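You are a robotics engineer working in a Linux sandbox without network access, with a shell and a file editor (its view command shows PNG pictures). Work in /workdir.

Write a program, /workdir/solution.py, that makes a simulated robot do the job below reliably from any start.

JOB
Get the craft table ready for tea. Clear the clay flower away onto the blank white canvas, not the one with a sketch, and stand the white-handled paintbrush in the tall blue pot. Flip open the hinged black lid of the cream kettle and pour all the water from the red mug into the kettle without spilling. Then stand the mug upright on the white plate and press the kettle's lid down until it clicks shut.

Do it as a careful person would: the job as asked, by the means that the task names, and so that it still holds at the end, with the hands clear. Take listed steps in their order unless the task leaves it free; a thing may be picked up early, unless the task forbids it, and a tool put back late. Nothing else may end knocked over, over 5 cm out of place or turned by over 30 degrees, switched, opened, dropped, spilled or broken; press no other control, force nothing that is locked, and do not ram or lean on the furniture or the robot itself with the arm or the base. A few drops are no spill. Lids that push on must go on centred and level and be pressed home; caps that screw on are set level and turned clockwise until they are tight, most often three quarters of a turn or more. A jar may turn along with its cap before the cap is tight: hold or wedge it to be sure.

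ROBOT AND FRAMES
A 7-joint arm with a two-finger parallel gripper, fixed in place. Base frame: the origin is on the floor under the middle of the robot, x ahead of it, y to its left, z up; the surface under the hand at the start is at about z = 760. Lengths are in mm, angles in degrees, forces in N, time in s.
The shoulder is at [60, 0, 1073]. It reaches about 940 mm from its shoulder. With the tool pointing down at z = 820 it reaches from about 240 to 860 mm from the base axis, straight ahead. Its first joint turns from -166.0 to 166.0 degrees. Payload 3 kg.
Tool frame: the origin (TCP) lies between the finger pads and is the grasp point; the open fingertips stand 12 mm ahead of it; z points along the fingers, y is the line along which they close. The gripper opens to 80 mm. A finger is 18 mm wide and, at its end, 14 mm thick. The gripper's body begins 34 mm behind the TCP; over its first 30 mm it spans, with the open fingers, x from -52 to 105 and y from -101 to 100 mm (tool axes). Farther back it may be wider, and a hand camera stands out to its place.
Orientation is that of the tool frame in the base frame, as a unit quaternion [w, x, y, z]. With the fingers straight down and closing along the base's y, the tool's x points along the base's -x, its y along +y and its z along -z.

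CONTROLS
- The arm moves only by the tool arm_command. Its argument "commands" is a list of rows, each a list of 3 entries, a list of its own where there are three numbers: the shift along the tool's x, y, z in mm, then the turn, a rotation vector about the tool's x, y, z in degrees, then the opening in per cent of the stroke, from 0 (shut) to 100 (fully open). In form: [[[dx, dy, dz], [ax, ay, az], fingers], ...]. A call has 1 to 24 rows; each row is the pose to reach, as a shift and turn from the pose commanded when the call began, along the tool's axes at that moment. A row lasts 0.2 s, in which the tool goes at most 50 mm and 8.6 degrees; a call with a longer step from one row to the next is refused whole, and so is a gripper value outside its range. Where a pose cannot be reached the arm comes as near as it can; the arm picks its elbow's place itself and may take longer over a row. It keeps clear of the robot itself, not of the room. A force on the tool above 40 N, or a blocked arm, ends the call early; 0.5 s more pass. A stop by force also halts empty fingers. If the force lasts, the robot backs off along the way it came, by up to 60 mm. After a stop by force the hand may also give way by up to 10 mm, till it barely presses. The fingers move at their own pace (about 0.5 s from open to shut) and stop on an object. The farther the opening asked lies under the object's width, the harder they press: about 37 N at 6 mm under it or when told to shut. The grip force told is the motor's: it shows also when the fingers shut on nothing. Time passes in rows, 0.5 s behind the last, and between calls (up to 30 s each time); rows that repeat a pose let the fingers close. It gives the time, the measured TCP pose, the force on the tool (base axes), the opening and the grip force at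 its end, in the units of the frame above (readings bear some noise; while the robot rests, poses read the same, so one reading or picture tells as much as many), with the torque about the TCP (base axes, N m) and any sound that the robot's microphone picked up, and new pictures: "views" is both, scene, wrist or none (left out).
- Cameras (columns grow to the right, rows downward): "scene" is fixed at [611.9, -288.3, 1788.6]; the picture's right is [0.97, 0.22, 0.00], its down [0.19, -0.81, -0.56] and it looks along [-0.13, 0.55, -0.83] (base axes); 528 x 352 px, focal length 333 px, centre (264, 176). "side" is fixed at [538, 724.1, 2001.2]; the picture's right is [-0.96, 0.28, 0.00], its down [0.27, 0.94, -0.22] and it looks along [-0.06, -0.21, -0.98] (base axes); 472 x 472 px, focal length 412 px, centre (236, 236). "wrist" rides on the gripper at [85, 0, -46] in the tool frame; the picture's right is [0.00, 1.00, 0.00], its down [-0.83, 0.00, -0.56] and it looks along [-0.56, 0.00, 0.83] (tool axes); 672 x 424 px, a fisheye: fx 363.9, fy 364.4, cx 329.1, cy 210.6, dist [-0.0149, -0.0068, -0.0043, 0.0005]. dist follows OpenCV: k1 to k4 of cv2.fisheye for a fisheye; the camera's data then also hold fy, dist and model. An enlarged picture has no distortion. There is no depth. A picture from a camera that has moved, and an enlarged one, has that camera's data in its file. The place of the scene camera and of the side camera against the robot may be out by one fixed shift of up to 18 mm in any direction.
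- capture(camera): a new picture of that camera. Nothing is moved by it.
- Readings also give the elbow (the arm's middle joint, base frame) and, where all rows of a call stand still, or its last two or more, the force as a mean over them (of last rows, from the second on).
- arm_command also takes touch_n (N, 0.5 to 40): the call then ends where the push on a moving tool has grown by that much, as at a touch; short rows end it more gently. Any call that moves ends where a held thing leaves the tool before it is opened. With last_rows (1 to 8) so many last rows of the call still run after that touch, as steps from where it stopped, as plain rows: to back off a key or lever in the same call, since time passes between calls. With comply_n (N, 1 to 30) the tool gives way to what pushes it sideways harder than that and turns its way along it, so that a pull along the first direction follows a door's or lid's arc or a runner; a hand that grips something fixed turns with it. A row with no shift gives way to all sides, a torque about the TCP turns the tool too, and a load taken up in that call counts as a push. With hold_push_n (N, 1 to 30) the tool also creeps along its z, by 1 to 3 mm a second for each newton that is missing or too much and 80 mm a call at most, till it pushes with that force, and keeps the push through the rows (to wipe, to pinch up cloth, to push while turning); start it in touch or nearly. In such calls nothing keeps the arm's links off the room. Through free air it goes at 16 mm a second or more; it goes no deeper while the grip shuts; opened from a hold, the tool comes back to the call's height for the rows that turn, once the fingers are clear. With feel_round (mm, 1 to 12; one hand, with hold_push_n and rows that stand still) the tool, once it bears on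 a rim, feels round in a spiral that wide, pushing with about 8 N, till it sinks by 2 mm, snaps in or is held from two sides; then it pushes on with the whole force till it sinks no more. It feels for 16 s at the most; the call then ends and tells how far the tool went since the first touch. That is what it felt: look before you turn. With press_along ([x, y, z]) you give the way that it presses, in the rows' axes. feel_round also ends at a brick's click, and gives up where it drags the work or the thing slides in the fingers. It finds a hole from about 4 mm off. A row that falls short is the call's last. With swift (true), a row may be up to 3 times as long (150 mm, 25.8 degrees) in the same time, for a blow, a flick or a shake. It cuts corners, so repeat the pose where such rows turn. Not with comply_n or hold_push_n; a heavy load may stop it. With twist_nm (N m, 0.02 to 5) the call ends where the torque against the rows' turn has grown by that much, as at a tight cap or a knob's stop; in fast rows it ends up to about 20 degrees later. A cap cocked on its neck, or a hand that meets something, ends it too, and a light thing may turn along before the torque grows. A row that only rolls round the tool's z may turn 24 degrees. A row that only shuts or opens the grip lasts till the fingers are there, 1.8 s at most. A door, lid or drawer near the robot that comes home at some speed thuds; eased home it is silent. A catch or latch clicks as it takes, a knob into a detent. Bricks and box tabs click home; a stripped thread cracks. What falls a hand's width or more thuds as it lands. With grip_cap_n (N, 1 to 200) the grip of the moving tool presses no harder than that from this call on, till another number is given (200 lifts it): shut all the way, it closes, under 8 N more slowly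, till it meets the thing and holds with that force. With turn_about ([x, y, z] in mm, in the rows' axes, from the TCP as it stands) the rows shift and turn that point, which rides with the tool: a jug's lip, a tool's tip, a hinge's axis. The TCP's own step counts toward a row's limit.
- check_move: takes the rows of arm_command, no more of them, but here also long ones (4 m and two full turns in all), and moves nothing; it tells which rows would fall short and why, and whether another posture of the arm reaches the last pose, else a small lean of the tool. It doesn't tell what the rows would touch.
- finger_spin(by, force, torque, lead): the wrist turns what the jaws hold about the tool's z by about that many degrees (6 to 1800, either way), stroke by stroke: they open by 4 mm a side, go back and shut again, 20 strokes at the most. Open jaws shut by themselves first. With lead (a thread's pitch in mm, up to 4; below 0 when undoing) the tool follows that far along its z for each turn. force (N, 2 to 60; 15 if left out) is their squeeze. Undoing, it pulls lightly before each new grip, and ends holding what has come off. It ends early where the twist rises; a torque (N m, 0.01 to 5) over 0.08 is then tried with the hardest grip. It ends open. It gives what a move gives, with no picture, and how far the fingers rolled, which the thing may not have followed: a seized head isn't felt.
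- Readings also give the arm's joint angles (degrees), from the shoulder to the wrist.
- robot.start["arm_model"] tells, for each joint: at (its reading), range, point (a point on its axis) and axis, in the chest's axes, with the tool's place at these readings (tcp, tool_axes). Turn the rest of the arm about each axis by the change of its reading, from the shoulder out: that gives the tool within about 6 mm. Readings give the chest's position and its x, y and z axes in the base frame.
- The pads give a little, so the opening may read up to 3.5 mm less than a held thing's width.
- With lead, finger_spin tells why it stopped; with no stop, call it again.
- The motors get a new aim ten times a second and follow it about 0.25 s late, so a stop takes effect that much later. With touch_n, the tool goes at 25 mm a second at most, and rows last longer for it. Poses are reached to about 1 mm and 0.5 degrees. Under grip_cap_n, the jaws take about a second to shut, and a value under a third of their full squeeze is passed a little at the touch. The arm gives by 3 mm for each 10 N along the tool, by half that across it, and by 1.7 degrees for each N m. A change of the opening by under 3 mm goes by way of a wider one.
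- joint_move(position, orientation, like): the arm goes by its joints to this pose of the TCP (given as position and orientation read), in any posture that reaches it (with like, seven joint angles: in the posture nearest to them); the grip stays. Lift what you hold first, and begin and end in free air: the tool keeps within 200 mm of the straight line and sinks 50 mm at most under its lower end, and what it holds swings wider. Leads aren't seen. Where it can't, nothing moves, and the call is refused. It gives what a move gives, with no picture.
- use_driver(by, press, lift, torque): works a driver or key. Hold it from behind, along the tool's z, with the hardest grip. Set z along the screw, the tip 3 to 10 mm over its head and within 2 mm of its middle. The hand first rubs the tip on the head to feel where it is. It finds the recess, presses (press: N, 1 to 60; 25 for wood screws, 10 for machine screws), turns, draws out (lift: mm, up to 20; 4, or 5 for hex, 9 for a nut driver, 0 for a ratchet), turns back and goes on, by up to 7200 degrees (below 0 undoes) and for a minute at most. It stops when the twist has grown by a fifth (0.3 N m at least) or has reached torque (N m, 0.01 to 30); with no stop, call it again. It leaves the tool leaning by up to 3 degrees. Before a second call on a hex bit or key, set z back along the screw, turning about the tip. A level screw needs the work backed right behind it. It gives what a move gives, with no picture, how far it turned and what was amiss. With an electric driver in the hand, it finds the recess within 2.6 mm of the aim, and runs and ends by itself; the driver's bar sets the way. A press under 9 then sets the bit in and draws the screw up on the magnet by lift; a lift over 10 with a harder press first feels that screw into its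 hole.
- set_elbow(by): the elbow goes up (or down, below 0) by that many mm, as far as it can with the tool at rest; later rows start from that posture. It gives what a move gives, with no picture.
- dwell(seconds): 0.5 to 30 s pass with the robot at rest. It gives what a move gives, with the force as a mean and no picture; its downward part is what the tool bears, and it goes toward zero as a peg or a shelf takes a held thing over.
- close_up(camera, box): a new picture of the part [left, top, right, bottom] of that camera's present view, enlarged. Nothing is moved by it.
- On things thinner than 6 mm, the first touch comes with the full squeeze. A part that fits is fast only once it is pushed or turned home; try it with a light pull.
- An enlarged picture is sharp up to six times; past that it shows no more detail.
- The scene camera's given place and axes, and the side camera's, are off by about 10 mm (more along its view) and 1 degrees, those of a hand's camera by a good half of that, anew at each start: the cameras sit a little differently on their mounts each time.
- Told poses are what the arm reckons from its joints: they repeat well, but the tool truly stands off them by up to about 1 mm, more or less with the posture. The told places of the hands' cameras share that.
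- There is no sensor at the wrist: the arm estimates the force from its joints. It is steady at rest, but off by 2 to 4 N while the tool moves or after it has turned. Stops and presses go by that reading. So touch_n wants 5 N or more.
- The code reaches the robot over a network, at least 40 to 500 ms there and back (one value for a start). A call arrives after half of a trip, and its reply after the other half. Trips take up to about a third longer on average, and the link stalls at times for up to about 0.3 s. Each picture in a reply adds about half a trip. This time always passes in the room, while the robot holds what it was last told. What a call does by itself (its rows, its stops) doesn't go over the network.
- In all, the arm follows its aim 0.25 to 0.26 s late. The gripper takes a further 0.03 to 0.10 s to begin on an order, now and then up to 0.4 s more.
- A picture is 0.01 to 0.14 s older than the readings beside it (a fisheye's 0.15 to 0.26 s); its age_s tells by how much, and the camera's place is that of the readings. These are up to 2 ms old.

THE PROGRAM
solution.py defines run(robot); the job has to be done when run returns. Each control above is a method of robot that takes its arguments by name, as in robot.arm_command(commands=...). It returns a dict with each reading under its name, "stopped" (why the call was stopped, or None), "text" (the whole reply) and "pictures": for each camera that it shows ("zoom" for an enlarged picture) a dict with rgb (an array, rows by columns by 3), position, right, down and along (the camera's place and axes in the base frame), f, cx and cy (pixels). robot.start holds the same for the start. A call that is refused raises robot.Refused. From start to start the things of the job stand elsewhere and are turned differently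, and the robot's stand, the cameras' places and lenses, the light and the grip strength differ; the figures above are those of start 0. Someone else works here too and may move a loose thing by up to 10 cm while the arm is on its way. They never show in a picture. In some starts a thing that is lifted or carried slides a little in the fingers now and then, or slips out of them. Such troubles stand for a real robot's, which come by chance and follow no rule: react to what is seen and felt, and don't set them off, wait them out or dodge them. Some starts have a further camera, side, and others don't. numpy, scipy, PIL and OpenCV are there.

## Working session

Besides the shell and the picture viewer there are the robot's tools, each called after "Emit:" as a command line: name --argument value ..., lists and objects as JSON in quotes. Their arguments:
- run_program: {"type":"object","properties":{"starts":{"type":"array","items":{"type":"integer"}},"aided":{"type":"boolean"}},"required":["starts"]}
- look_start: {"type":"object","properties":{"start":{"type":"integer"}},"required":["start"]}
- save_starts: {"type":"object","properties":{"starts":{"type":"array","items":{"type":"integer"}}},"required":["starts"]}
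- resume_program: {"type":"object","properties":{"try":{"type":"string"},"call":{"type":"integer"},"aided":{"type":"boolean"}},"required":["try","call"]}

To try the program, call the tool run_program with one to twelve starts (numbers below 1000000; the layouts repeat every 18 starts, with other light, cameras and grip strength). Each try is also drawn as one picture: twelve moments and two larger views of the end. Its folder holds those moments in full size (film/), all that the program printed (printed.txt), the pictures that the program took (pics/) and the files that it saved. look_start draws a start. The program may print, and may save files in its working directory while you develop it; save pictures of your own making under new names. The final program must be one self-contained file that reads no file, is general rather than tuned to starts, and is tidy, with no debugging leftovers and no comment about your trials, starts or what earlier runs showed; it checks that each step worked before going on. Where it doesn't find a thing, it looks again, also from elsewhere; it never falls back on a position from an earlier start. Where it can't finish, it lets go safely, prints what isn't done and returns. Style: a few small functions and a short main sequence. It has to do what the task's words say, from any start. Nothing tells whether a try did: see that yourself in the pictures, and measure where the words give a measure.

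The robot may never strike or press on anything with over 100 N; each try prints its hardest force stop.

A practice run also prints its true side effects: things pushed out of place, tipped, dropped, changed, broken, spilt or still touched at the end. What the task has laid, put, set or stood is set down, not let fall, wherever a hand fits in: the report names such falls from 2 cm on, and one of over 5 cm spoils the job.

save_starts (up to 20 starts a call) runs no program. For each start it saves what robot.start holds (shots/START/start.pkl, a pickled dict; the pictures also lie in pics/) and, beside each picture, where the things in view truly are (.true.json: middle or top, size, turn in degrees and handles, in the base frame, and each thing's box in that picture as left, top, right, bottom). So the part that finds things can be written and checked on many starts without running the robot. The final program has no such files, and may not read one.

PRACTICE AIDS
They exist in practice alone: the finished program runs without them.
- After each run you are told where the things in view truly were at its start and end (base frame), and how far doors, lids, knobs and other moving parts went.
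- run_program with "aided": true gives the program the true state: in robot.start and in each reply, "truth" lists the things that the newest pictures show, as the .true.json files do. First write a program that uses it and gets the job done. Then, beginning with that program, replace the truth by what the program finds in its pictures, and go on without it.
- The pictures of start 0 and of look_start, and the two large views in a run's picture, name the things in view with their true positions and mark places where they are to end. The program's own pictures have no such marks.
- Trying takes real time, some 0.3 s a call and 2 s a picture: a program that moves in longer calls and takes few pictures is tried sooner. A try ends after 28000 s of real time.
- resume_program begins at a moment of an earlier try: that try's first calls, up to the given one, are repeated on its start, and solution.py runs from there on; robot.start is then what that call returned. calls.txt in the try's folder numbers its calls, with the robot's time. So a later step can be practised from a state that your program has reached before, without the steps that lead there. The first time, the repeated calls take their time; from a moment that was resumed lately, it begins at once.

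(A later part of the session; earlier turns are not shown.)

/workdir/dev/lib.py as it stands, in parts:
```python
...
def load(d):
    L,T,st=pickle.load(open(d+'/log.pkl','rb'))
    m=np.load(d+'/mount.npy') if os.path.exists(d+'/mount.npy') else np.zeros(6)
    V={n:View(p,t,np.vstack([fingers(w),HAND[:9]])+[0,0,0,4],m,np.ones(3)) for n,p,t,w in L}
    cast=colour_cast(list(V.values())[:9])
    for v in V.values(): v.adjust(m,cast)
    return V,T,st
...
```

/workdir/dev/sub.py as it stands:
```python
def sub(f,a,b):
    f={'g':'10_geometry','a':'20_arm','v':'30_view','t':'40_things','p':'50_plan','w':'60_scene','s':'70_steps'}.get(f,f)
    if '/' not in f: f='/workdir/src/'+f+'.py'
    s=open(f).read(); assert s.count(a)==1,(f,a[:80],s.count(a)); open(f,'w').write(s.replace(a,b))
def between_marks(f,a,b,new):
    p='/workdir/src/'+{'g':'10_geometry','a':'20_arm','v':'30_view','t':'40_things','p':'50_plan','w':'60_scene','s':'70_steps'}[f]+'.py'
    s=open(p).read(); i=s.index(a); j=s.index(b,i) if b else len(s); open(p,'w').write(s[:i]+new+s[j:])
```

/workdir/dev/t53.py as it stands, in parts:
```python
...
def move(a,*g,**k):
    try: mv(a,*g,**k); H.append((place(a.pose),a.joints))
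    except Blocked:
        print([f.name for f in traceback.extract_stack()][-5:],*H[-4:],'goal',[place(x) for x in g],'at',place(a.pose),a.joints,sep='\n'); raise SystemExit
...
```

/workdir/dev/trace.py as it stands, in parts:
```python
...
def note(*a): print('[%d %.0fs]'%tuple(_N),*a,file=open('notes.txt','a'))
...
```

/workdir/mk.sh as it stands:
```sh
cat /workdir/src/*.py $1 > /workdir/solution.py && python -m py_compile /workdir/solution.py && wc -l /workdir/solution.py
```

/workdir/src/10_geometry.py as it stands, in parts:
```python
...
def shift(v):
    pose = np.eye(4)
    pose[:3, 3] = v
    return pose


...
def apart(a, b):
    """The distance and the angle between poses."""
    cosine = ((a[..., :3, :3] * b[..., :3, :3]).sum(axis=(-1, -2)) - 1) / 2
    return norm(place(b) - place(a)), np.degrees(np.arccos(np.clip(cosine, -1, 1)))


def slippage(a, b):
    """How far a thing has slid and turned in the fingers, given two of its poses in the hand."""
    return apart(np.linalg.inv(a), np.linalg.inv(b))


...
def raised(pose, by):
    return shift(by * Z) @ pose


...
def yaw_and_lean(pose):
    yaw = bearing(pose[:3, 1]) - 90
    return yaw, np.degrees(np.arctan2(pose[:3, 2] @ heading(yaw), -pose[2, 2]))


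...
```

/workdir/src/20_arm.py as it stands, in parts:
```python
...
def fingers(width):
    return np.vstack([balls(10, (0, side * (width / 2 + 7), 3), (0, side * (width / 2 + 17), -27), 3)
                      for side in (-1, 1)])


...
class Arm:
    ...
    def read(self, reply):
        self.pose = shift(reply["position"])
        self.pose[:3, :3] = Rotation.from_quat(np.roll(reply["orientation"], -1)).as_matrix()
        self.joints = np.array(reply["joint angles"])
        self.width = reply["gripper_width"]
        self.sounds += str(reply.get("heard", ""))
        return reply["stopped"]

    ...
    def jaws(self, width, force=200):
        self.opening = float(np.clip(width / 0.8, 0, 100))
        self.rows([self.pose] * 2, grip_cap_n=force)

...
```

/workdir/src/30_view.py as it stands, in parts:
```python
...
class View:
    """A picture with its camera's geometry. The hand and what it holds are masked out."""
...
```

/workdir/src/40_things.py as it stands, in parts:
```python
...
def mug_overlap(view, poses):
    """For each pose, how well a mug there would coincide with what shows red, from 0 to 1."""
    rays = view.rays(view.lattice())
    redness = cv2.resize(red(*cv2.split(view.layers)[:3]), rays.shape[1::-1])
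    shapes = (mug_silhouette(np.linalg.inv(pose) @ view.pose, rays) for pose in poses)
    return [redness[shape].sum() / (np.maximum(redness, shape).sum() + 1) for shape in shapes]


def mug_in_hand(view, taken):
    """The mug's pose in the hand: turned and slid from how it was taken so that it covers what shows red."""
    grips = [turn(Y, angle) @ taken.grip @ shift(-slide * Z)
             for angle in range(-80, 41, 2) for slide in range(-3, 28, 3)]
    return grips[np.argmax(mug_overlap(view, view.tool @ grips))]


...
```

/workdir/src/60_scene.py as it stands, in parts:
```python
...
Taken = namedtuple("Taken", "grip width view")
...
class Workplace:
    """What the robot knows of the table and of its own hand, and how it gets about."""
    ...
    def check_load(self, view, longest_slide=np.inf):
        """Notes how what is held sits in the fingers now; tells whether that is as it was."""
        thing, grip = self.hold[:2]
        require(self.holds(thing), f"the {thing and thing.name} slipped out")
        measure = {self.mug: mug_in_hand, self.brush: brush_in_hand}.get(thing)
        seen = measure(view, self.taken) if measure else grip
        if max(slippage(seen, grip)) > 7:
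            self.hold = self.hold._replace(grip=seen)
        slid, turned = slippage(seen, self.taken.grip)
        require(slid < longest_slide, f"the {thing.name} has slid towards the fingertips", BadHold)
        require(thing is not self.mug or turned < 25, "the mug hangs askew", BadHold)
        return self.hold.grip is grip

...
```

Emit:
run_program --starts '[135,96]' --aided true

```text
start 135: the program ran to its end; ended at 173 s after 98 calls; force stops 0; side effects: none; picture: runs/036_start135/film.png
truly, at the start (base frame, mm): clay flower middle [749.0, 331.0, 789.0], turned -180.0 degrees; blank canvas middle [710.0, 1.0, 768.0], turned 147.0 degrees; flat paintbrush middle [617.0, 247.0, 772.0], turned 133.0 degrees; brush pot top [948.0, 11.0, 764.0], turned -6.0 degrees; kettle lid middle [378.0, 370.0, 959.0], turned to -0.0 degrees (shut 0.0, open 82.0); mug middle [504.0, 95.0, 807.0], turned -79.0 degrees; kettle middle [374.0, 398.0, 858.0], turned 99.0 degrees; side plate middle [412.0, 729.0, 770.0], turned 73.0 degrees
truly, at the end (base frame, mm): clay flower middle [749.0, 331.0, 789.0], turned -180.0 degrees; blank canvas middle [710.0, 1.0, 768.0], turned 147.0 degrees; flat paintbrush middle [617.0, 247.0, 772.0], turned 133.0 degrees; brush pot top [948.0, 11.0, 764.0], turned -6.0 degrees; kettle lid middle [378.0, 370.0, 959.0], turned to -0.0 degrees (shut 0.0, open 82.0); mug middle [504.0, 95.0, 807.0], turned -79.0 degrees; kettle middle [374.0, 398.0, 858.0], turned 99.0 degrees; side plate middle [412.0, 729.0, 770.0], turned 73.0 degrees; silver bottle flip lid middle [821.0, 320.0, 872.0], turned to -0.0 degrees (shut 0.0, open 150.0); paint cap middle [821.0, 320.0, 861.0], turned 180.0 degrees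; silver paint bottle middle [821.0, 320.0, 819.0], turned 180.0 degrees; ivory bottle flip lid middle [897.0, 312.0, 872.0], turned to -0.0 degrees (shut 0.0, open 150.0); clay heart middle [694.0, 434.0, 774.0], turned 180.0 degrees; paint cap middle [898.0, 312.0, 861.0], turned 180.0 degrees; stone taupe bottle flip lid middle [888.0, 398.0, 872.0], turned to -0.0 degrees (shut 0.0, open 150.0); raw sienna paint bottle middle [815.0, 422.0, 789.0], turned -4.0 degrees
truly, parts that move: kettle lid turns from 0 (shut) to 82 (open) degrees: -0 at the start, -0 to -0 on the way, -0 at the end; kettle switch turns from 0 (shut) to 14 (open) degrees: -0 at the start, -0 to -0 on the way, -0 at the end; silver bottle flip lid turns from 0 (shut) to 150 (open) degrees: -0 at the start, -0 to -0 on the way, -0 at the end; dryer switch turns from -10 (shut) to 10 (open) degrees: -10 at the start, -10 to -10 on the way, -10 at the end; dryer heat dial turns from -50 (shut) to 50 (open) degrees: -50 at the start, -50 to -50 on the way, -50 at the end; stone taupe bottle flip lid turns from 0 (shut) to 150 (open) degrees: -0 at the start, -0 to -0 on the way, -0 at the end; ivory bottle flip lid turns from 0 (shut) to 150 (open) degrees: -0 at the start, -0 to -0 on the way, -0 at the end
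CRASH

start 96: the program ran to its end; ended at 148 s after 97 calls; force stops 0; side effects: none; picture: runs/036_start96/film.png
truly, at the start (base frame, mm): clay flower middle [700.0, 381.0, 789.0], turned 180.0 degrees; blank canvas middle [670.0, 34.0, 768.0], turned 73.0 degrees; flat paintbrush middle [583.0, 305.0, 772.0], turned -1.0 degrees; brush pot top [924.0, 96.0, 764.0], turned 149.0 degrees; kettle lid middle [364.0, 449.0, 959.0], turned to -0.0 degrees (shut 0.0, open 82.0); mug middle [329.0, 66.0, 807.0], turned 172.0 degrees; kettle middle [336.0, 450.0, 858.0], turned 180.0 degrees; side plate middle [316.0, 755.0, 770.0], turned 14.0 degrees
truly, at the end (base frame, mm): clay flower middle [700.0, 381.0, 789.0], turned 180.0 degrees; blank canvas middle [670.0, 34.0, 768.0], turned 73.0 degrees; flat paintbrush middle [583.0, 305.0, 772.0], turned -1.0 degrees; brush pot top [924.0, 96.0, 764.0], turned 149.0 degrees; kettle lid middle [364.0, 449.0, 959.0], turned to -0.0 degrees (shut 0.0, open 82.0); mug middle [329.0, 66.0, 807.0], turned 172.0 degrees; kettle middle [336.0, 450.0, 858.0], turned 180.0 degrees; side plate middle [316.0, 755.0, 770.0], turned 14.0 degrees; silver bottle flip lid middle [771.0, 370.0, 872.0], turned to -0.0 degrees (shut 0.0, open 150.0); paint cap middle [771.0, 369.0, 861.0], turned 180.0 degrees; silver paint bottle middle [771.0, 369.0, 819.0], turned 180.0 degrees; clay heart middle [644.0, 484.0, 774.0], turned 180.0 degrees; raw sienna paint bottle middle [766.0, 472.0, 789.0], turned -4.0 degrees; ivory bottle flip lid middle [847.0, 362.0, 872.0], turned to -0.0 degrees (shut 0.0, open 150.0); paint cap middle [848.0, 362.0, 861.0], turned 180.0 degrees; snow white paint bottle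 middle [798.0, 446.0, 796.0], turned -37.0 degrees
truly, parts that move: kettle lid turns from 0 (shut) to 82 (open) degrees: -0 at the start, -0 to -0 on the way, -0 at the end; kettle switch turns from 0 (shut) to 14 (open) degrees: -0 at the start, -0 to -0 on the way, -0 at the end; silver bottle flip lid turns from 0 (shut) to 150 (open) degrees: -0 at the start, -0 to -0 on the way, -0 at the end; dryer switch turns from -10 (shut) to 10 (open) degrees: -10 at the start, -10 to -10 on the way, -10 at the end; dryer heat dial turns from -50 (shut) to 50 (open) degrees: -50 at the start, -50 to -50 on the way, -50 at the end; ivory bottle flip lid turns from 0 (shut) to 150 (open) degrees: -0 at the start, -0 to -0 on the way, -0 at the end; stone taupe bottle flip lid turns from 0 (shut) to 150 (open) degrees: -0 at the start, -0 to -0 on the way, -0 at the end
CRASH
```

```bash
cd /workdir && tail -20 runs/036_start135/notes.txt
```

```text
[93 162s] plan flower pick_up n 330 0.6s pref 4.0 effort 5.5 twist -10 lean 10 sw 0 [754. 335. 791.]
[98 172s] CRASH "solution.py", line 1138, in clear_flower
    take_flower(work)
    ~~~~~~~~~~~^^^^^^
  File "solution.py", line 1126, in take_flower
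    grip = pick_up(work, flower, grips, 25, (45, 79))
  File "solution.py", line 1061, in pick_up
    above, grip = work.approach(thing, options)
                  ~~~~~~~~~~~~~^^^^^^^^^^^^^^^^
  File "solution.py", line 1043, in approach
    seen = glance(self.look_past_load(), thing)
                  ~~~~~~~~~~~~~~~~~~~^^
  File "solution.py", line 1021, in look_past_load
    require(self.check_load(view, 8 if self.hold.steady else np.inf), "what is held has shifted in the fingers")
            ~~~~~~~~~~~~~~~^^^^^^^^^^^^^^^^^^^^^^^^^^^^^^^^^^^^^^^^^
  File "solution.py", line 1014, in check_load
    slid, turned = slippage(seen, self.taken.grip)
                                  ^^^^^^^^^^^^^^^
AttributeError: 'NoneType' object has no attribute 'grip'
```

```bash
cd /workdir && export OMP_NUM_THREADS=1 OPENBLAS_NUM_THREADS=1; python - <<'E'
exec(open('dev/sub.py').read())
sub('w','''        seen = measure(view, self.taken) if measure else grip
''','''        if measure is None:
            return True
        seen = measure(view, self.taken)
''')
E
grep -n -A18 "def check_load" src/60_scene.py; cat mock.sh; timeout 500 python dev/fuzz.py 0 2 2>&1 | tail -12 | cut -c1-200; sh mk.sh dev/trace.py
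```

```text
206:    def check_load(self, view, longest_slide=np.inf):
207-        """Notes how what is held sits in the fingers now; tells whether that is as it was."""
208-        thing, grip = self.hold[:2]
209-        require(self.holds(thing), f"the {thing and thing.name} slipped out")
210-        measure = {self.mug: mug_in_hand, self.brush: brush_in_hand}.get(thing)
211-        if measure is None:
212-            return True
213-        seen = measure(view, self.taken)
214-        if max(slippage(seen, grip)) > 7:
215-            self.hold = self.hold._replace(grip=seen)
216-        slid, turned = slippage(seen, self.taken.grip)
217-        require(slid < longest_slide, f"the {thing.name} has slid towards the fingertips", BadHold)
218-        require(thing is not self.mug or turned < 25, "the mug hangs askew", BadHold)
219-        return self.hold.grip is grip
220-
221-    def look_past_load(self):
222-        view = self.snap()
223-        require(self.check_load(view, 8 if self.hold.steady else np.inf), "what is held has shifted in the fingers")
224-        return view
export OMP_NUM_THREADS=1 OPENBLAS_NUM_THREADS=1
(python dev/mock.py "range(9)" "$@" > /tmp/a.txt 2>&1 &  python dev/mock.py "range(9,18)" "$@" > /tmp/b.txt 2>&1; wait); cat /tmp/a.txt /tmp/b.txt | uniq | sed "s/Setback while trying to/S/" | cut -c1-160 | head -24
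0 pot : 0 
1 kettle : 1 
1474 /workdir/solution.py
```

Emit:
run_program --starts '[135,96]' --aided true

```text
start 135: the program ran to its end; ended at 759 s after 386 calls; force stops 0; side effects: none; picture: runs/037_start135/film.png
truly, at the start (base frame, mm): clay flower middle [749.0, 331.0, 789.0], turned -180.0 degrees; blank canvas middle [710.0, 1.0, 768.0], turned 147.0 degrees; flat paintbrush middle [617.0, 247.0, 772.0], turned 133.0 degrees; brush pot top [948.0, 11.0, 764.0], turned -6.0 degrees; kettle lid middle [378.0, 370.0, 959.0], turned to -0.0 degrees (shut 0.0, open 82.0); mug middle [504.0, 95.0, 807.0], turned -79.0 degrees; kettle middle [374.0, 398.0, 858.0], turned 99.0 degrees; side plate middle [412.0, 729.0, 770.0], turned 73.0 degrees
truly, at the end (base frame, mm): clay flower middle [687.0, 1.0, 794.0], turned 165.0 degrees; blank canvas middle [710.0, 1.0, 768.0], turned 147.0 degrees; flat paintbrush middle [967.0, 1.0, 845.0], turned -36.0 degrees; kettle lid middle [384.0, 369.0, 959.0], turned to -0.0 degrees (shut 0.0, open 82.0); mug middle [407.0, 713.0, 814.0], turned -89.0 degrees; kettle middle [382.0, 397.0, 858.0], turned 95.0 degrees; side plate middle [412.0, 729.0, 770.0], turned 73.0 degrees; kettle switch middle [476.0, 429.0, 782.0], turned to 0.0 degrees (shut 0.0, open 14.0); water pot middle [693.0, 584.0, 800.0], turned -180.0 degrees; tea biscuit middle [724.0, 738.0, 792.0], turned 177.0 degrees
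truly, parts that move: kettle lid turns from 0 (shut) to 82 (open) degrees: -0 at the start, -0 to 81.9 on the way, -0 at the end; kettle switch turns from 0 (shut) to 14 (open) degrees: -0 at the start, -0 to -0 on the way, 0 at the end; silver bottle flip lid turns from 0 (shut) to 150 (open) degrees: -0 at the start, -0 to -0 on the way, -0 at the end; dryer switch turns from -10 (shut) to 10 (open) degrees: -10 at the start, -10 to -10 on the way, -10 at the end; dryer heat dial turns from -50 (shut) to 50 (open) degrees: -50 at the start, -50 to -50 on the way, -50 at the end; stone taupe bottle flip lid turns from 0 (shut) to 150 (open) degrees: -0 at the start, -0 to -0 on the way, -0 at the end; ivory bottle flip lid turns from 0 (shut) to 150 (open) degrees: -0 at the start, -0 to -0 on the way, -0 at the end; slate grey bottle flip lid turns from 0 (shut) to 150 (open) degrees: 0 at the start, 0 to 0 on the way, 0 at the end

start 96: the program ran to its end; ended at 732 s after 414 calls; force stops 0; side effects: none; picture: runs/037_start96/film.png
truly, at the start (base frame, mm): clay flower middle [700.0, 381.0, 789.0], turned 180.0 degrees; blank canvas middle [670.0, 34.0, 768.0], turned 73.0 degrees; flat paintbrush middle [583.0, 305.0, 772.0], turned -1.0 degrees; brush pot top [924.0, 96.0, 764.0], turned 149.0 degrees; kettle lid middle [364.0, 449.0, 959.0], turned to -0.0 degrees (shut 0.0, open 82.0); mug middle [329.0, 66.0, 807.0], turned 172.0 degrees; kettle middle [336.0, 450.0, 858.0], turned 180.0 degrees; side plate middle [316.0, 755.0, 770.0], turned 14.0 degrees
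truly, at the end (base frame, mm): clay flower middle [648.0, 26.0, 794.0], turned -133.0 degrees; blank canvas middle [670.0, 34.0, 768.0], turned 73.0 degrees; flat paintbrush middle [924.0, 97.0, 857.0], turned -14.0 degrees; brush pot top [924.0, 96.0, 764.0], turned 149.0 degrees; kettle lid middle [365.0, 450.0, 959.0], turned to -0.0 degrees (shut 0.0, open 82.0); mug middle [329.0, 751.0, 814.0], turned -27.0 degrees; kettle middle [337.0, 450.0, 858.0], turned -179.0 degrees; side plate middle [316.0, 755.0, 770.0], turned 14.0 degrees; kettle switch middle [312.0, 547.0, 782.0], turned to 0.0 degrees (shut 0.0, open 14.0)
truly, parts that move: kettle lid turns from 0 (shut) to 82 (open) degrees: -0 at the start, -0 to 82 on the way, -0 at the end; kettle switch turns from 0 (shut) to 14 (open) degrees: -0 at the start, -0 to -0 on the way, 0 at the end; silver bottle flip lid turns from 0 (shut) to 150 (open) degrees: -0 at the start, -0 to -0 on the way, -0 at the end; dryer switch turns from -10 (shut) to 10 (open) degrees: -10 at the start, -10 to -10 on the way, -10 at the end; dryer heat dial turns from -50 (shut) to 50 (open) degrees: -50 at the start, -50 to -50 on the way, -50 at the end; ivory bottle flip lid turns from 0 (shut) to 150 (open) degrees: -0 at the start, -0 to -0 on the way, -0 at the end; stone taupe bottle flip lid turns from 0 (shut) to 150 (open) degrees: -0 at the start, -0 to -0 on the way, -0 at the end; slate grey bottle flip lid turns from 0 (shut) to 150 (open) degrees: 0 at the start, 0 to 0 on the way, 0 at the end
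```

```bash
cd /workdir; for d in runs/037_start135 runs/037_start96; do echo $d; awk '/===== open_lid/{f=1} f' $d/notes.txt | grep -v "match \|take_mug n" | cut -c1-150; done
```

```text
runs/037_start135
[249 456s] ===== open_lid True
[250 461s] plan plate look_round n 455 0.7s pref 1.2 effort 0.0 twist 0 lean 0 sw 0 [ 365.  644. 1099.]
[265 484s] plan mug look_round n 455 0.4s pref 0.1 effort 0.0 twist 0 lean -20 sw 0 [ 522.  117. 1120.]
[281 534s] plan mug pick_up n 160 0.2s pref 4.6 effort 2.8 twist 89 lean 30 sw 0 [465. 105. 843.]
[289 549s] overlap 0.93
[294 559s]    arm {'grip_cap_n': 200} z 841.0 w 5.8 F [-0.1, 1.2, -1.1]  
[297 563s]    INHAND mug [ 31.3 -35.   21.7] tilt 3 z 856.0 w 5.7
[298 567s] mug grip err(1.2,-1.5,3|-0.5)
[300 568s] mug in hand turned 0; tilt est 0 true 2
[301 571s] plan kettle pour_water n 144 0.9s pref 4.2 effort 0.0 twist 99 lean -84 sw - [ 365.  325. 1123.]
[307 586s] mug in hand turned 2; tilt est 2 true 2
[316 614s] mug in hand turned 0; tilt est 114 true 113
[319 625s] ===== pour_water True
[320 626s] plan plate put_on n 1440 4.5s pref 0.1 effort 0.1 twist 27 lean 30 sw 0 [374. 728. 847.]
[325 639s] mug in hand turned 0; tilt est 0 true 2
[330 652s]    arm {'touch_n': 6} z 848.2 w 5.6 F [-0.8, 2.0, -3.7] stopped in row 16: touch 
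[335 661s] ===== stand_mug True
[336 662s] plan kettle look_round n 455 0.2s pref 0.1 effort 0.0 twist 0 lean -20 sw 0 [ 397.  384. 1221.]
[352 688s] plan kettle take_knob n 90 0.3s pref -4.3 effort 0.0 twist 58 lean 13 sw 0 [ 384.  339. 1057.]
[360 709s]    arm {'grip_cap_n': 7} z 1037.0 w 23.3 F [-1.7, -0.3, 2.0]  
[361 713s]    TRUTH kettle lid [372.0, 421.0, 1016.0] None -> [380.0, 387.0, 997.0] None tilt None 40.0
[361 713s]    TRUTH kettle [375.0, 401.0, 858.0] 97.0 -> [379.0, 403.0, 859.0] 94.0 tilt 1 
[361 713s]    TRUTH kettle switch [468.0, 436.0, 782.0] None -> [473.0, 434.0, 783.0] None tilt None 0.0
[362 718s]    TRUTH kettle lid [380.0, 387.0, 997.0] None -> [384.0, 370.0, 964.0] None tilt None 5.0
[362 718s]    TRUTH kettle [379.0, 403.0, 859.0] 94.0 -> [382.0, 397.0, 858.0] 95.0 tilt 0 
[362 718s]    TRUTH kettle switch [473.0, 434.0, 783.0] None -> [476.0, 429.0, 782.0] None tilt None 0.0
[363 720s]    arm {'touch_n': 12} z 983.5 w 23.5 F [-1.1, -3.6, -0.6] stopped in row 7: touch click
[366 725s] plan kettle look_round n 455 0.2s pref 0.1 effort 0.0 twist 0 lean -20 sw 0 [ 397.  385. 1221.]
[380 745s] ===== shut_lid True
[380 745s] END
[381 749s] plan mug run n 45 0.0s pref 0.0 effort 0.0 twist 148 lean -20 sw 0 [ 355.  696. 1040.]
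runs/037_start96
[269 437s] ===== open_lid True
[270 441s] plan plate look_round n 455 0.7s pref 1.2 effort 0.0 twist -0 lean 0 sw 0 [ 279.  666. 1099.]
[285 460s] plan mug look_round n 455 0.4s pref 0.1 effort 0.0 twist 0 lean -20 sw 0 [ 372.   68. 1120.]
[302 512s] plan mug pick_up n 160 0.1s pref 8.3 effort 6.2 twist -79 lean 30 sw -70 [381.  78. 843.]
[304 513s] REFUSED joint_move it found no way there; nothing moved
[308 519s] REFUSED joint_move it found no way there; nothing moved
[316 534s] overlap 0.88
[321 543s]    arm {'grip_cap_n': 200} z 840.5 w 6.2 F [0.6, -1.0, 1.0]  
[324 546s]    INHAND mug [ 21.8 -51.5  26.2] tilt 2 z 856.0 w 6.2
[325 550s] mug grip err(-2.7,1.4,3|-2.8)
[327 551s] mug in hand turned 4; tilt est 4 true 1
[328 554s] plan kettle pour_water n 144 1.1s pref 4.2 effort 1.5 twist 27 lean -84 sw - [ 334.  445. 1122.]
[335 574s] mug in hand turned 6; tilt est 6 true 1
[344 600s] mug in hand turned 6; tilt est 108 true 114
[347 610s] ===== pour_water True
[348 611s] plan plate put_on n 1440 5.2s pref 0.4 effort 0.0 twist 20 lean 30 sw 35 [277. 756. 846.]
[353 623s] mug in hand turned 6; tilt est 6 true 1
[358 635s]    arm {'touch_n': 6} z 846.6 w 6.2 F [-1.3, -2.3, -3.6] stopped in row 16: touch 
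[363 643s] ===== stand_mug True
[364 644s] plan kettle look_round n 455 0.2s pref 0.1 effort 0.0 twist 0 lean -20 sw 0 [ 383.  470. 1221.]
[380 666s] plan kettle take_knob n 90 0.3s pref -4.3 effort 0.0 twist 131 lean 13 sw 0 [ 395.  450. 1057.]
[388 687s]    arm {'grip_cap_n': 7} z 1036.7 w 23.4 F [-1.7, 1.3, -0.4]  
[389 691s]    TRUTH kettle lid [314.0, 450.0, 1016.0] None -> [349.0, 450.0, 997.0] None tilt None 41.7
[390 695s]    TRUTH kettle lid [349.0, 450.0, 997.0] None -> [365.0, 450.0, 963.0] None tilt None 4.4
[391 697s]    arm {'touch_n': 12} z 983.8 w 23.4 F [0.5, -4.1, -1.1] stopped in row 8: touch click
[394 701s] plan kettle look_round n 455 0.2s pref 0.1 effort 0.0 twist 0 lean -20 sw 0 [ 383.  470. 1221.]
[408 720s] ===== shut_lid True
[408 720s] END
[409 723s] plan mug run n 45 0.0s pref 0.0 effort 0.0 twist 148 lean -20 sw 0 [ 266.  717. 1039.]
```

```bash
cd /workdir && export OMP_NUM_THREADS=1 OPENBLAS_NUM_THREADS=1; cat > dev/t58.py <<'E'
exec(open('/workdir/dev/lib2.py').read())
import json
L,m,c,st,cl=pickle.load(open('runs/037_start135/log.pkl','rb')); J=pickle.load(open('runs/037_start135/joints.pkl','rb'))
l=[l for l in L if l[1]=='lift'][-1]; v=View(*l[3:6],m,c); rel=np.linalg.inv(v.tool)@v.told
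g0=[j[4][1] for j in J if j[4] and j[4][0]=='mug'][0]
def nominal(f):
    p=json.load(open(f+'.json')); p['rgb']=cv2.imread(f+'.png')[...,::-1]; p['dist']=np.array(p['dist'])
    cam=shift(p['position']); cam[:3,:3]=np.transpose([p[a] for a in('right','down','along')])
    return View(p,cam@np.linalg.inv(rel),fingers(5),m,c)
for n in (340,350,359,368,378):
    w=nominal('runs/035_start135/pics/%d_wrist'%n)
    if n==340: print(apart(w.tool,v.tool),yaw_and_lean(w.tool),yaw_and_lean(v.tool)); g0=np.linalg.inv(w.tool)@v.tool@g0
    s=mug_in_hand(w,Taken(g0,5,None)); print(n,np.array(slippage(s,g0)),mug_overlap(w,[w.tool@s]))
E
python dev/t58.py
cat > dev/inject2.py <<'E'

# ---- dev: take the mug shallower than the program believes
_done=[]; _bo=Workplace.back_out
def _back(w,pace=0.8):
    if w.hold.thing is w.mug and not _done:
        _done.append(1); d=(12,16,20)[int(w.robot.start['pictures']['wrist']['rgb'].sum())%3]; note('INJECT shallow',d)
        w.arm.jaws(20); w.arm.move(raised(w.arm.pose,d)); w.arm.jaws(0)
    _bo(w,pace)
Workplace.back_out=_back
clear_flower=stand_brush=lambda w: None
E
sh mk.sh "dev/trace.py dev/inject2.py"
```

```text
(np.float64(0.9687427781267934), np.float64(0.0)) (np.float64(-258.0128912767878), np.float64(30.078187572786806)) (np.float64(-258.58481310606805), np.float64(29.952707291425046))
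340 [3. 0.] [np.float32(0.93514496)]
350 [21.    3.83] [np.float32(0.90807414)]
359 [21.    3.83] [np.float32(0.90626657)]
368 [21.    3.83] [np.float32(0.9196369)]
378 [27.    9.93] [np.float32(0.79824)]
1484 /workdir/solution.py
```

Emit:
run_program --starts '[135,133,136,129]' --aided true

```text
start 135: the program ran to its end; ended at 723 s after 345 calls; force stops 0; side effects: none; picture: runs/038_start135/film.png
truly, at the start (base frame, mm): clay flower middle [749.0, 331.0, 789.0], turned -180.0 degrees; blank canvas middle [710.0, 1.0, 768.0], turned 147.0 degrees; flat paintbrush middle [617.0, 247.0, 772.0], turned 133.0 degrees; brush pot top [948.0, 11.0, 764.0], turned -6.0 degrees; kettle lid middle [378.0, 370.0, 959.0], turned to -0.0 degrees (shut 0.0, open 82.0); mug middle [504.0, 95.0, 807.0], turned -79.0 degrees; kettle middle [374.0, 398.0, 858.0], turned 99.0 degrees; side plate middle [412.0, 729.0, 770.0], turned 73.0 degrees
truly, at the end (base frame, mm): clay flower middle [749.0, 331.0, 789.0], turned -180.0 degrees; blank canvas middle [710.0, 1.0, 768.0], turned 147.0 degrees; flat paintbrush middle [617.0, 247.0, 772.0], turned 133.0 degrees; kettle lid middle [377.0, 370.0, 959.0], turned to -0.0 degrees (shut 0.0, open 82.0); mug middle [404.0, 725.0, 814.0], turned -90.0 degrees; kettle middle [373.0, 397.0, 858.0], turned 100.0 degrees; side plate middle [412.0, 729.0, 770.0], turned 73.0 degrees; kettle switch middle [463.0, 438.0, 782.0], turned to 0.0 degrees (shut 0.0, open 14.0); water pot middle [693.0, 584.0, 800.0], turned -180.0 degrees
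truly, parts that move: kettle lid turns from 0 (shut) to 82 (open) degrees: -0 at the start, -0 to 81.9 on the way, -0 at the end; kettle switch turns from 0 (shut) to 14 (open) degrees: -0 at the start, -0 to -0 on the way, 0 at the end; silver bottle flip lid turns from 0 (shut) to 150 (open) degrees: -0 at the start, -0 to -0 on the way, -0 at the end; dryer switch turns from -10 (shut) to 10 (open) degrees: -10 at the start, -10 to -10 on the way, -10 at the end; dryer heat dial turns from -50 (shut) to 50 (open) degrees: -50 at the start, -50 to -50 on the way, -50 at the end
Setback while trying to pour the water from the red mug into the kettle: the mug has slid towards the fingertips
Setback while trying to pour the water from the red mug into the kettle: stopped in row 1: the held thing left the tool; the commanded pose is now the measured one

start 133: the program ran to its end; ended at 621 s after 289 calls; force stops 0; side effects: none; picture: runs/038_start133/film.png
truly, at the start (base frame, mm): clay flower middle [699.0, 231.0, 789.0], turned 180.0 degrees; blank canvas middle [671.0, -108.0, 768.0], turned -146.0 degrees; flat paintbrush middle [543.0, 259.0, 772.0], turned -72.0 degrees; brush pot top [945.0, -92.0, 764.0], turned -125.0 degrees; kettle lid middle [281.0, 306.0, 959.0], turned to -0.0 degrees (shut 0.0, open 82.0); mug middle [454.0, 79.0, 807.0], turned 152.0 degrees; kettle middle [308.0, 308.0, 858.0], turned 5.0 degrees; side plate middle [430.0, 612.0, 770.0], turned -108.0 degrees
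truly, at the end (base frame, mm): clay flower middle [699.0, 231.0, 789.0], turned 180.0 degrees; blank canvas middle [671.0, -108.0, 768.0], turned -146.0 degrees; flat paintbrush middle [543.0, 259.0, 772.0], turned -72.0 degrees; brush pot top [945.0, -92.0, 764.0], turned -125.0 degrees; kettle lid middle [278.0, 306.0, 959.0], turned to -0.0 degrees (shut 0.0, open 82.0); mug middle [433.0, 629.0, 814.0], turned 86.0 degrees; kettle middle [306.0, 307.0, 858.0], turned 3.0 degrees; side plate middle [430.0, 612.0, 770.0], turned -108.0 degrees; water pot middle [643.0, 484.0, 800.0], turned 180.0 degrees; tea biscuit middle [675.0, 638.0, 792.0], turned 177.0 degrees; tea biscuit middle [682.0, 622.0, 790.0], turned 177.0 degrees; grape middle [691.0, 591.0, 785.0], turned 180.0 degrees; grape middle [705.0, 583.0, 799.0], turned 180.0 degrees; tea biscuit middle [693.0, 645.0, 789.0], turned 177.0 degrees; grape middle [725.0, 592.0, 822.0], turned 180.0 degrees; grape middle [714.0, 599.0, 806.0], turned 180.0 degrees
truly, parts that move: kettle lid turns from 0 (shut) to 82 (open) degrees: -0 at the start, -0 to 82 on the way, -0 at the end; silver bottle flip lid turns from 0 (shut) to 150 (open) degrees: -0 at the start, -0 to -0 on the way, -0 at the end; ivory bottle flip lid turns from 0 (shut) to 150 (open) degrees: -0 at the start, -0 to -0 on the way, -0 at the end; stone taupe bottle flip lid turns from 0 (shut) to 150 (open) degrees: -0 at the start, -0 to -0 on the way, -0 at the end; dryer switch turns from -10 (shut) to 10 (open) degrees: -10 at the start, -10 to -10 on the way, -10 at the end; dryer heat dial turns from -50 (shut) to 50 (open) degrees: -50 at the start, -50 to -50 on the way, -50 at the end; kettle switch turns from 0 (shut) to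 14 (open) degrees: -0 at the start, -0 to -0 on the way, 0 at the end
Setback while trying to pour the water from the red mug into the kettle: the mug has slid towards the fingertips

start 136: the program ran to its end; ended at 554 s after 292 calls; force stops 0; side effects: none; picture: runs/038_start136/film.png
truly, at the start (base frame, mm): clay flower middle [699.0, 231.0, 789.0], turned 180.0 degrees; blank canvas middle [704.0, -94.0, 768.0], turned 7.0 degrees; flat paintbrush middle [569.0, 147.0, 772.0], turned 142.0 degrees; brush pot top [966.0, -21.0, 764.0], turned -172.0 degrees; kettle lid middle [317.0, 185.0, 959.0], turned to -0.0 degrees (shut 0.0, open 82.0); mug middle [462.0, -25.0, 807.0], turned 33.0 degrees; kettle middle [296.0, 203.0, 858.0], turned 141.0 degrees; side plate middle [305.0, 569.0, 770.0], turned 171.0 degrees; red paint dish middle [450.0, -180.0, 773.0], turned 180.0 degrees
truly, at the end (base frame, mm): clay flower middle [699.0, 231.0, 789.0], turned 180.0 degrees; blank canvas middle [704.0, -94.0, 768.0], turned 7.0 degrees; flat paintbrush middle [569.0, 147.0, 772.0], turned 142.0 degrees; brush pot top [966.0, -21.0, 764.0], turned -172.0 degrees; kettle lid middle [318.0, 184.0, 959.0], turned to -0.0 degrees (shut 0.0, open 82.0); mug middle [322.0, 571.0, 814.0], turned -1.0 degrees; kettle middle [296.0, 202.0, 858.0], turned 142.0 degrees; side plate middle [305.0, 569.0, 770.0], turned 171.0 degrees; kettle switch middle [337.0, 293.0, 782.0], turned to 0.0 degrees (shut 0.0, open 14.0)
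truly, parts that move: kettle lid turns from 0 (shut) to 82 (open) degrees: -0 at the start, -0 to 82 on the way, -0 at the end; kettle switch turns from 0 (shut) to 14 (open) degrees: -0 at the start, -0 to -0 on the way, 0 at the end; silver bottle flip lid turns from 0 (shut) to 150 (open) degrees: -0 at the start, -0 to -0 on the way, -0 at the end; ivory bottle flip lid turns from 0 (shut) to 150 (open) degrees: -0 at the start, -0 to -0 on the way, -0 at the end; stone taupe bottle flip lid turns from 0 (shut) to 150 (open) degrees: -0 at the start, -0 to -0 on the way, -0 at the end; dryer switch turns from -10 (shut) to 10 (open) degrees: -10 at the start, -10 to -10 on the way, -10 at the end; dryer heat dial turns from -50 (shut) to 50 (open) degrees: -50 at the start, -50 to -50 on the way, -50 at the end
Setback while trying to pour the water from the red mug into the kettle: the mug has slid towards the fingertips

start 129: the program ran to its end; ended at 567 s after 288 calls; force stops 0; side effects: none; picture: runs/038_start129/film.png
truly, at the start (base frame, mm): clay flower middle [699.0, 381.0, 789.0], turned -180.0 degrees; blank canvas middle [613.0, 62.0, 768.0], turned -87.0 degrees; flat paintbrush middle [607.0, 307.0, 772.0], turned 95.0 degrees; brush pot top [901.0, 86.0, 764.0], turned 74.0 degrees; kettle lid middle [423.0, 409.0, 959.0], turned to -0.0 degrees (shut 0.0, open 82.0); mug middle [343.0, 59.0, 807.0], turned -113.0 degrees; kettle middle [403.0, 390.0, 858.0], turned -136.0 degrees; side plate middle [424.0, 736.0, 770.0], turned -151.0 degrees
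truly, at the end (base frame, mm): clay flower middle [699.0, 381.0, 789.0], turned -180.0 degrees; blank canvas middle [613.0, 62.0, 768.0], turned -87.0 degrees; flat paintbrush middle [607.0, 307.0, 772.0], turned 95.0 degrees; brush pot top [901.0, 86.0, 764.0], turned 74.0 degrees; kettle lid middle [423.0, 408.0, 959.0], turned to -0.0 degrees (shut 0.0, open 82.0); mug middle [411.0, 736.0, 814.0], turned 177.0 degrees; kettle middle [402.0, 389.0, 858.0], turned -136.0 degrees; side plate middle [424.0, 736.0, 770.0], turned -151.0 degrees; kettle switch middle [318.0, 442.0, 782.0], turned to 0.0 degrees (shut 0.0, open 14.0); water pot middle [643.0, 634.0, 800.0], turned -180.0 degrees; tea biscuit middle [674.0, 788.0, 792.0], turned 177.0 degrees; tea biscuit middle [681.0, 773.0, 790.0], turned 177.0 degrees; grape middle [691.0, 741.0, 785.0], turned -180.0 degrees; grape middle [704.0, 733.0, 799.0], turned -180.0 degrees; grape middle [725.0, 742.0, 822.0], turned -180.0 degrees; grape middle [717.0, 717.0, 807.0], turned -180.0 degrees
truly, parts that move: kettle lid turns from 0 (shut) to 82 (open) degrees: -0 at the start, -0 to 81.8 on the way, -0 at the end; kettle switch turns from 0 (shut) to 14 (open) degrees: -0 at the start, -0 to -0 on the way, 0 at the end; silver bottle flip lid turns from 0 (shut) to 150 (open) degrees: -0 at the start, -0 to -0 on the way, -0 at the end; dryer switch turns from -10 (shut) to 10 (open) degrees: -10 at the start, -10 to -10 on the way, -10 at the end; dryer heat dial turns from -50 (shut) to 50 (open) degrees: -50 at the start, -50 to -50 on the way, -50 at the end; stone taupe bottle flip lid turns from 0 (shut) to 150 (open) degrees: -0 at the start, -0 to -0 on the way, -0 at the end
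Setback while trying to pour the water from the red mug into the kettle: the mug has slid towards the fingertips
```

```bash
cd /workdir; for d in runs/038_*; do echo $d; awk '/===== open_lid/{f=1} /===== stand_mug/{f=0} f' $d/notes.txt | grep -v "match \|take_mug n\|look_round" | cut -c1-130; done
```

```text
runs/038_start129
[90 148s] ===== open_lid True
[122 224s] plan mug pick_up n 160 0.1s pref 5.6 effort 3.1 twist 95 lean 30 sw 0 [385.  89. 843.]
[130 237s] overlap 0.89
[135 246s]    arm {'grip_cap_n': 200} z 839.7 w 6.5 F [-0.1, -2.0, -1.1]  
[137 248s] INJECT shallow 12
[138 250s]    INHAND mug [26.9 48.  22.3] tilt 0 z 807.0 w 20.5
[139 251s]    INHAND mug [33.1 48.  32.7] tilt 0 z 807.0 w 20.5
[140 252s]    arm {'grip_cap_n': 200} z 851.7 w 6.2 F [1.8, -0.4, -1.0]  
[142 258s] mug grip err(-0.9,-0.1,14|2.7)
[144 259s] mug in hand turned 2; tilt est 2 true 1
[144 259s] SETBACK the mug has slid towards the fingertips
[145 261s] plan mug put_back n 72 0.3s pref 0.2 effort 0.1 twist 101 lean 28 sw - [383.  93. 852.]
[148 272s]    arm {'touch_n': 10} z 853.6 w 6.2 F [-2.1, 1.3, -1.7] stopped in row 23: touch 
[183 353s] plan mug pick_up n 160 0.2s pref 5.6 effort 2.9 twist 100 lean 30 sw 0 [387.  91. 843.]
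[191 367s] overlap 0.88
[196 376s]    arm {'grip_cap_n': 200} z 840.8 w 6.5 F [-3.3, 3.4, -1.6]  
[199 379s]    INHAND mug [28.5 47.8 23.6] tilt 2 z 855.0 w 6.2
[200 383s] mug grip err(-0.8,-1.1,3|3.4)
[202 385s] mug in hand turned 4; tilt est 4 true 1
[203 387s] plan kettle pour_water n 144 1.0s pref 4.2 effort 0.0 twist 115 lean -84 sw - [ 451.  446. 1122.]
[209 402s] mug in hand turned 2; tilt est 2 true 1
[218 428s] mug in hand turned 4; tilt est 110 true 113
[221 438s] ===== pour_water True
[222 439s] plan plate put_on n 1440 5.2s pref 0.1 effort 0.0 twist -18 lean 30 sw 0 [447. 709. 847.]
[227 455s] mug in hand turned 4; tilt est 4 true 2
[232 467s]    arm {'touch_n': 6} z 848.3 w 6.2 F [-0.3, -0.5, -2.0] stopped in row 15: touch 
runs/038_start133
[91 164s] ===== open_lid True
[123 249s] plan mug pick_up n 160 0.1s pref 8.3 effort 2.8 twist 66 lean 30 sw 0 [505.  61. 843.]
[131 263s] overlap 0.91
[136 273s]    TRUTH mug [454.0, 79.0, 807.0] 152.0 -> [457.0, 84.0, 808.0] 147.0 tilt 0 
[136 273s]    arm {'grip_cap_n': 200} z 840.6 w 5.9 F [0.6, 0.2, 1.8]  
[138 275s] INJECT shallow 16
[139 277s]    INHAND mug [10.  53.4 32.6] tilt 0 z 807.0 w 19.8
[140 278s]    INHAND mug [17.9 53.  46.6] tilt 0 z 807.0 w 19.8
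[141 280s]    arm {'grip_cap_n': 200} z 857.0 w 5.6 F [2.3, 0.6, 2.3]  
[143 285s]    INHAND mug [19.  51.  49.1] tilt 4 z 941.0 w 5.6
[143 285s] mug grip err(-4.3,-2.6,23|4.9)
[145 287s] mug in hand turned 4; tilt est 4 true 4
[145 287s] SETBACK the mug has slid towards the fingertips
[146 290s] plan mug put_back n 72 0.3s pref 0.1 effort 0.0 twist 63 lean 26 sw - [505.  59. 856.]
[149 301s]    arm {'touch_n': 10} z 860.0 w 5.3 F [0.1, -2.2, -4.2] stopped in row 23: touch 
[184 390s] plan mug pick_up n 160 0.1s pref 8.3 effort 3.0 twist 59 lean 30 sw 0 [508.  53. 843.]
[192 405s] overlap 0.92
[197 415s]    TRUTH mug [460.0, 78.0, 807.0] 145.0 -> [463.0, 81.0, 808.0] 141.0 tilt 0 
[197 415s]    arm {'grip_cap_n': 200} z 840.2 w 5.9 F [0.4, 3.3, 2.1]  
[200 419s]    INHAND mug [12.6 52.9 32.8] tilt 2 z 856.0 w 5.6
[201 424s] mug grip err(-2.8,-0.9,4|3.2)
[203 425s] mug in hand turned 4; tilt est 4 true 2
[204 428s] plan kettle pour_water n 144 1.0s pref 4.2 effort 8.6 twist 74 lean -84 sw - [ 309.  314. 1123.]
[210 444s] mug in hand turned 6; tilt est 6 true 2
[219 471s] mug in hand turned 6; tilt est 108 true 113
[222 482s] ===== pour_water True
[223 484s] plan plate put_on n 1440 6.5s pref 0.2 effort 0.0 twist -43 lean 30 sw 0 [435. 575. 846.]
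[228 502s] mug in hand turned 6; tilt est 6 true 2
[233 515s]    arm {'touch_n': 6} z 847.8 w 5.6 F [0.1, 0.1, -2.2] stopped in row 15: touch 
runs/038_start135
[92 165s] ===== open_lid True
[124 246s] plan mug pick_up n 160 0.2s pref 4.6 effort 2.8 twist 89 lean 30 sw 0 [465. 105. 843.]
[132 261s] overlap 0.94
[137 271s]    arm {'grip_cap_n': 200} z 840.9 w 5.9 F [-0.4, 0.4, 2.4]  
[139 272s] INJECT shallow 20
[140 274s]    INHAND mug [ 30.4 -36.9  21.1] tilt 0 z 807.0 w 19.9
[141 276s]    INHAND mug [ 39.9 -36.2  38.7] tilt 0 z 807.0 w 19.9
[142 277s]    arm {'grip_cap_n': 200} z 860.1 w 5.2 F [-2.2, 0.4, 0.0]  
[144 283s]    INHAND mug [ 38.1 -37.2  40.3] tilt 2 z 939.0 w 5.2
[144 283s] mug grip err(1.7,-4.9,22|-5.6)
[146 284s] mug in hand turned 2; tilt est 2 true 2
[146 284s] SETBACK the mug has slid towards the fingertips
[147 287s] plan mug put_back n 72 0.3s pref 0.1 effort 0.0 twist 93 lean 28 sw - [465. 104. 856.]
[150 298s]    arm {'touch_n': 10} z 861.5 w 5.2 F [0.0, -0.4, -1.8] stopped in row 22: touch 
[185 382s] plan mug pick_up n 160 0.2s pref 4.7 effort 2.8 twist 97 lean 30 sw 0 [464. 104. 843.]
[193 397s] overlap 0.93
[198 407s]    arm {'grip_cap_n': 200} z 841.3 w 6.0 F [1.0, -0.3, 1.2]  
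[201 411s]    INHAND mug [ 55.2 -21.9  64.2] tilt 0 z 808.0 w 0.0
[202 412s]    arm {} z 889.8 w 0.0 F [0.0, -2.2, -0.4] stopped in row 1: the held thing left the tool 
[240 500s] plan mug pick_up n 160 0.1s pref 4.7 effort 2.8 twist 107 lean 30 sw 0 [451.  85. 843.]
[248 515s] overlap 0.93
[253 525s]    arm {'grip_cap_n': 200} z 840.4 w 6.0 F [-2.0, 1.7, 3.0]  
[256 529s]    INHAND mug [ 30.7 -35.7  21.9] tilt 3 z 855.0 w 5.9
[257 533s] mug grip err(4.6,-1.9,3|-3.8)
[259 534s] mug in hand turned 2; tilt est 2 true 2
[260 537s] plan kettle pour_water n 144 0.9s pref 4.2 effort 0.0 twist 109 lean -84 sw - [ 371.  323. 1122.]
[266 552s] mug in hand turned 0; tilt est 0 true 3
[267 557s]    INHAND mug [ 31.1 -34.8  24.4] tilt 5 z 1135.0 w 5.6
[275 580s] mug in hand turned 6; tilt est 108 true 110
[278 591s] ===== pour_water True
[279 592s] plan plate put_on n 1440 3.9s pref 0.1 effort 0.0 twist 27 lean 30 sw 0 [373. 729. 846.]
[284 605s] mug in hand turned 6; tilt est 6 true 5
[288 614s]    INHAND mug [ 29.7 -35.   26.8] tilt 8 z 834.0 w 5.3
[289 618s]    arm {'touch_n': 6} z 853.6 w 5.3 F [0.1, 0.2, -2.7] stopped in row 12: touch 
[290 619s]    TRUTH mug [406.0, 717.0, 815.0] -90.0 -> [404.0, 725.0, 814.0] -90.0 tilt 0 
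runs/038_start136
[92 149s] ===== open_lid True
[125 224s] plan mug pick_up n 160 0.1s pref 10.9 effort 2.9 twist 173 lean 30 sw 0 [452.   2. 843.]
[133 239s] overlap 0.89
[138 248s]    arm {'grip_cap_n': 200} z 840.3 w 6.4 F [-0.6, -1.1, 0.1]  
[140 249s] INJECT shallow 16
[141 251s]    INHAND mug [27.9 25.  22.7] tilt 0 z 807.0 w 20.4
[142 252s]    INHAND mug [35.9 24.6 36.1] tilt 0 z 807.0 w 20.4
[143 253s]    arm {'grip_cap_n': 200} z 856.0 w 6.2 F [1.2, -0.8, 0.1]  
[145 259s] mug grip err(1.2,-0.1,17|2.5)
[147 260s] mug in hand turned 2; tilt est 2 true 1
[147 260s] SETBACK the mug has slid towards the fingertips
[148 262s] plan mug put_back n 72 0.3s pref 0.4 effort 0.0 twist 156 lean 28 sw - [463.  -3. 855.]
[151 274s]    arm {'touch_n': 10} z 856.6 w 6.2 F [0.3, 0.0, -3.6] stopped in row 23: touch 
[188 355s] plan mug pick_up n 160 0.2s pref 9.8 effort 2.9 twist 152 lean 30 sw 0 [465.  -2. 843.]
[196 369s] overlap 0.91
[201 378s]    arm {'grip_cap_n': 200} z 841.5 w 6.4 F [1.3, 0.8, -0.1]  
[204 381s]    INHAND mug [27.9 24.8 22.6] tilt 2 z 856.0 w 6.4
[205 385s] mug grip err(1.0,-1.0,1|2.1)
[207 386s] mug in hand turned 4; tilt est 4 true 1
[208 388s] plan kettle pour_water n 144 1.0s pref 4.2 effort 12.4 twist 92 lean -84 sw - [ 361.  188. 1122.]
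[213 401s] mug in hand turned 4; tilt est 4 true 1
[222 426s] mug in hand turned 4; tilt est 110 true 114
[225 437s] ===== pour_water True
[226 438s] plan plate put_on n 1440 5.6s pref 0.4 effort 0.0 twist 79 lean 30 sw 0 [328. 596. 847.]
[231 450s] mug in hand turned 4; tilt est 4 true 1
[236 462s]    arm {'touch_n': 6} z 848.3 w 6.4 F [0.3, -1.3, -1.8] stopped in row 15: touch 
```

```bash
cd /workdir && sh mk.sh && awk 'length>120' solution.py; grep -n -i "truth\|open(\|pickle\|note(" solution.py; md5sum solution.py
```

```text
1390 /workdir/solution.py
1226:def lid_is_open(work):
1235:    if not lid_is_open(work):
1241:        require(lid_is_open(work), "the lid did not stay open")
1329:    arc = take_knob(work, (LID_OPEN - 1) * lid_is_open(work), 3, 7)
1333:    require(pressed and "click" in arm.sounds and not lid_is_open(work), "the lid did not click shut")
210bfaa8010547d4ab99376038ca44d5  solution.py
```

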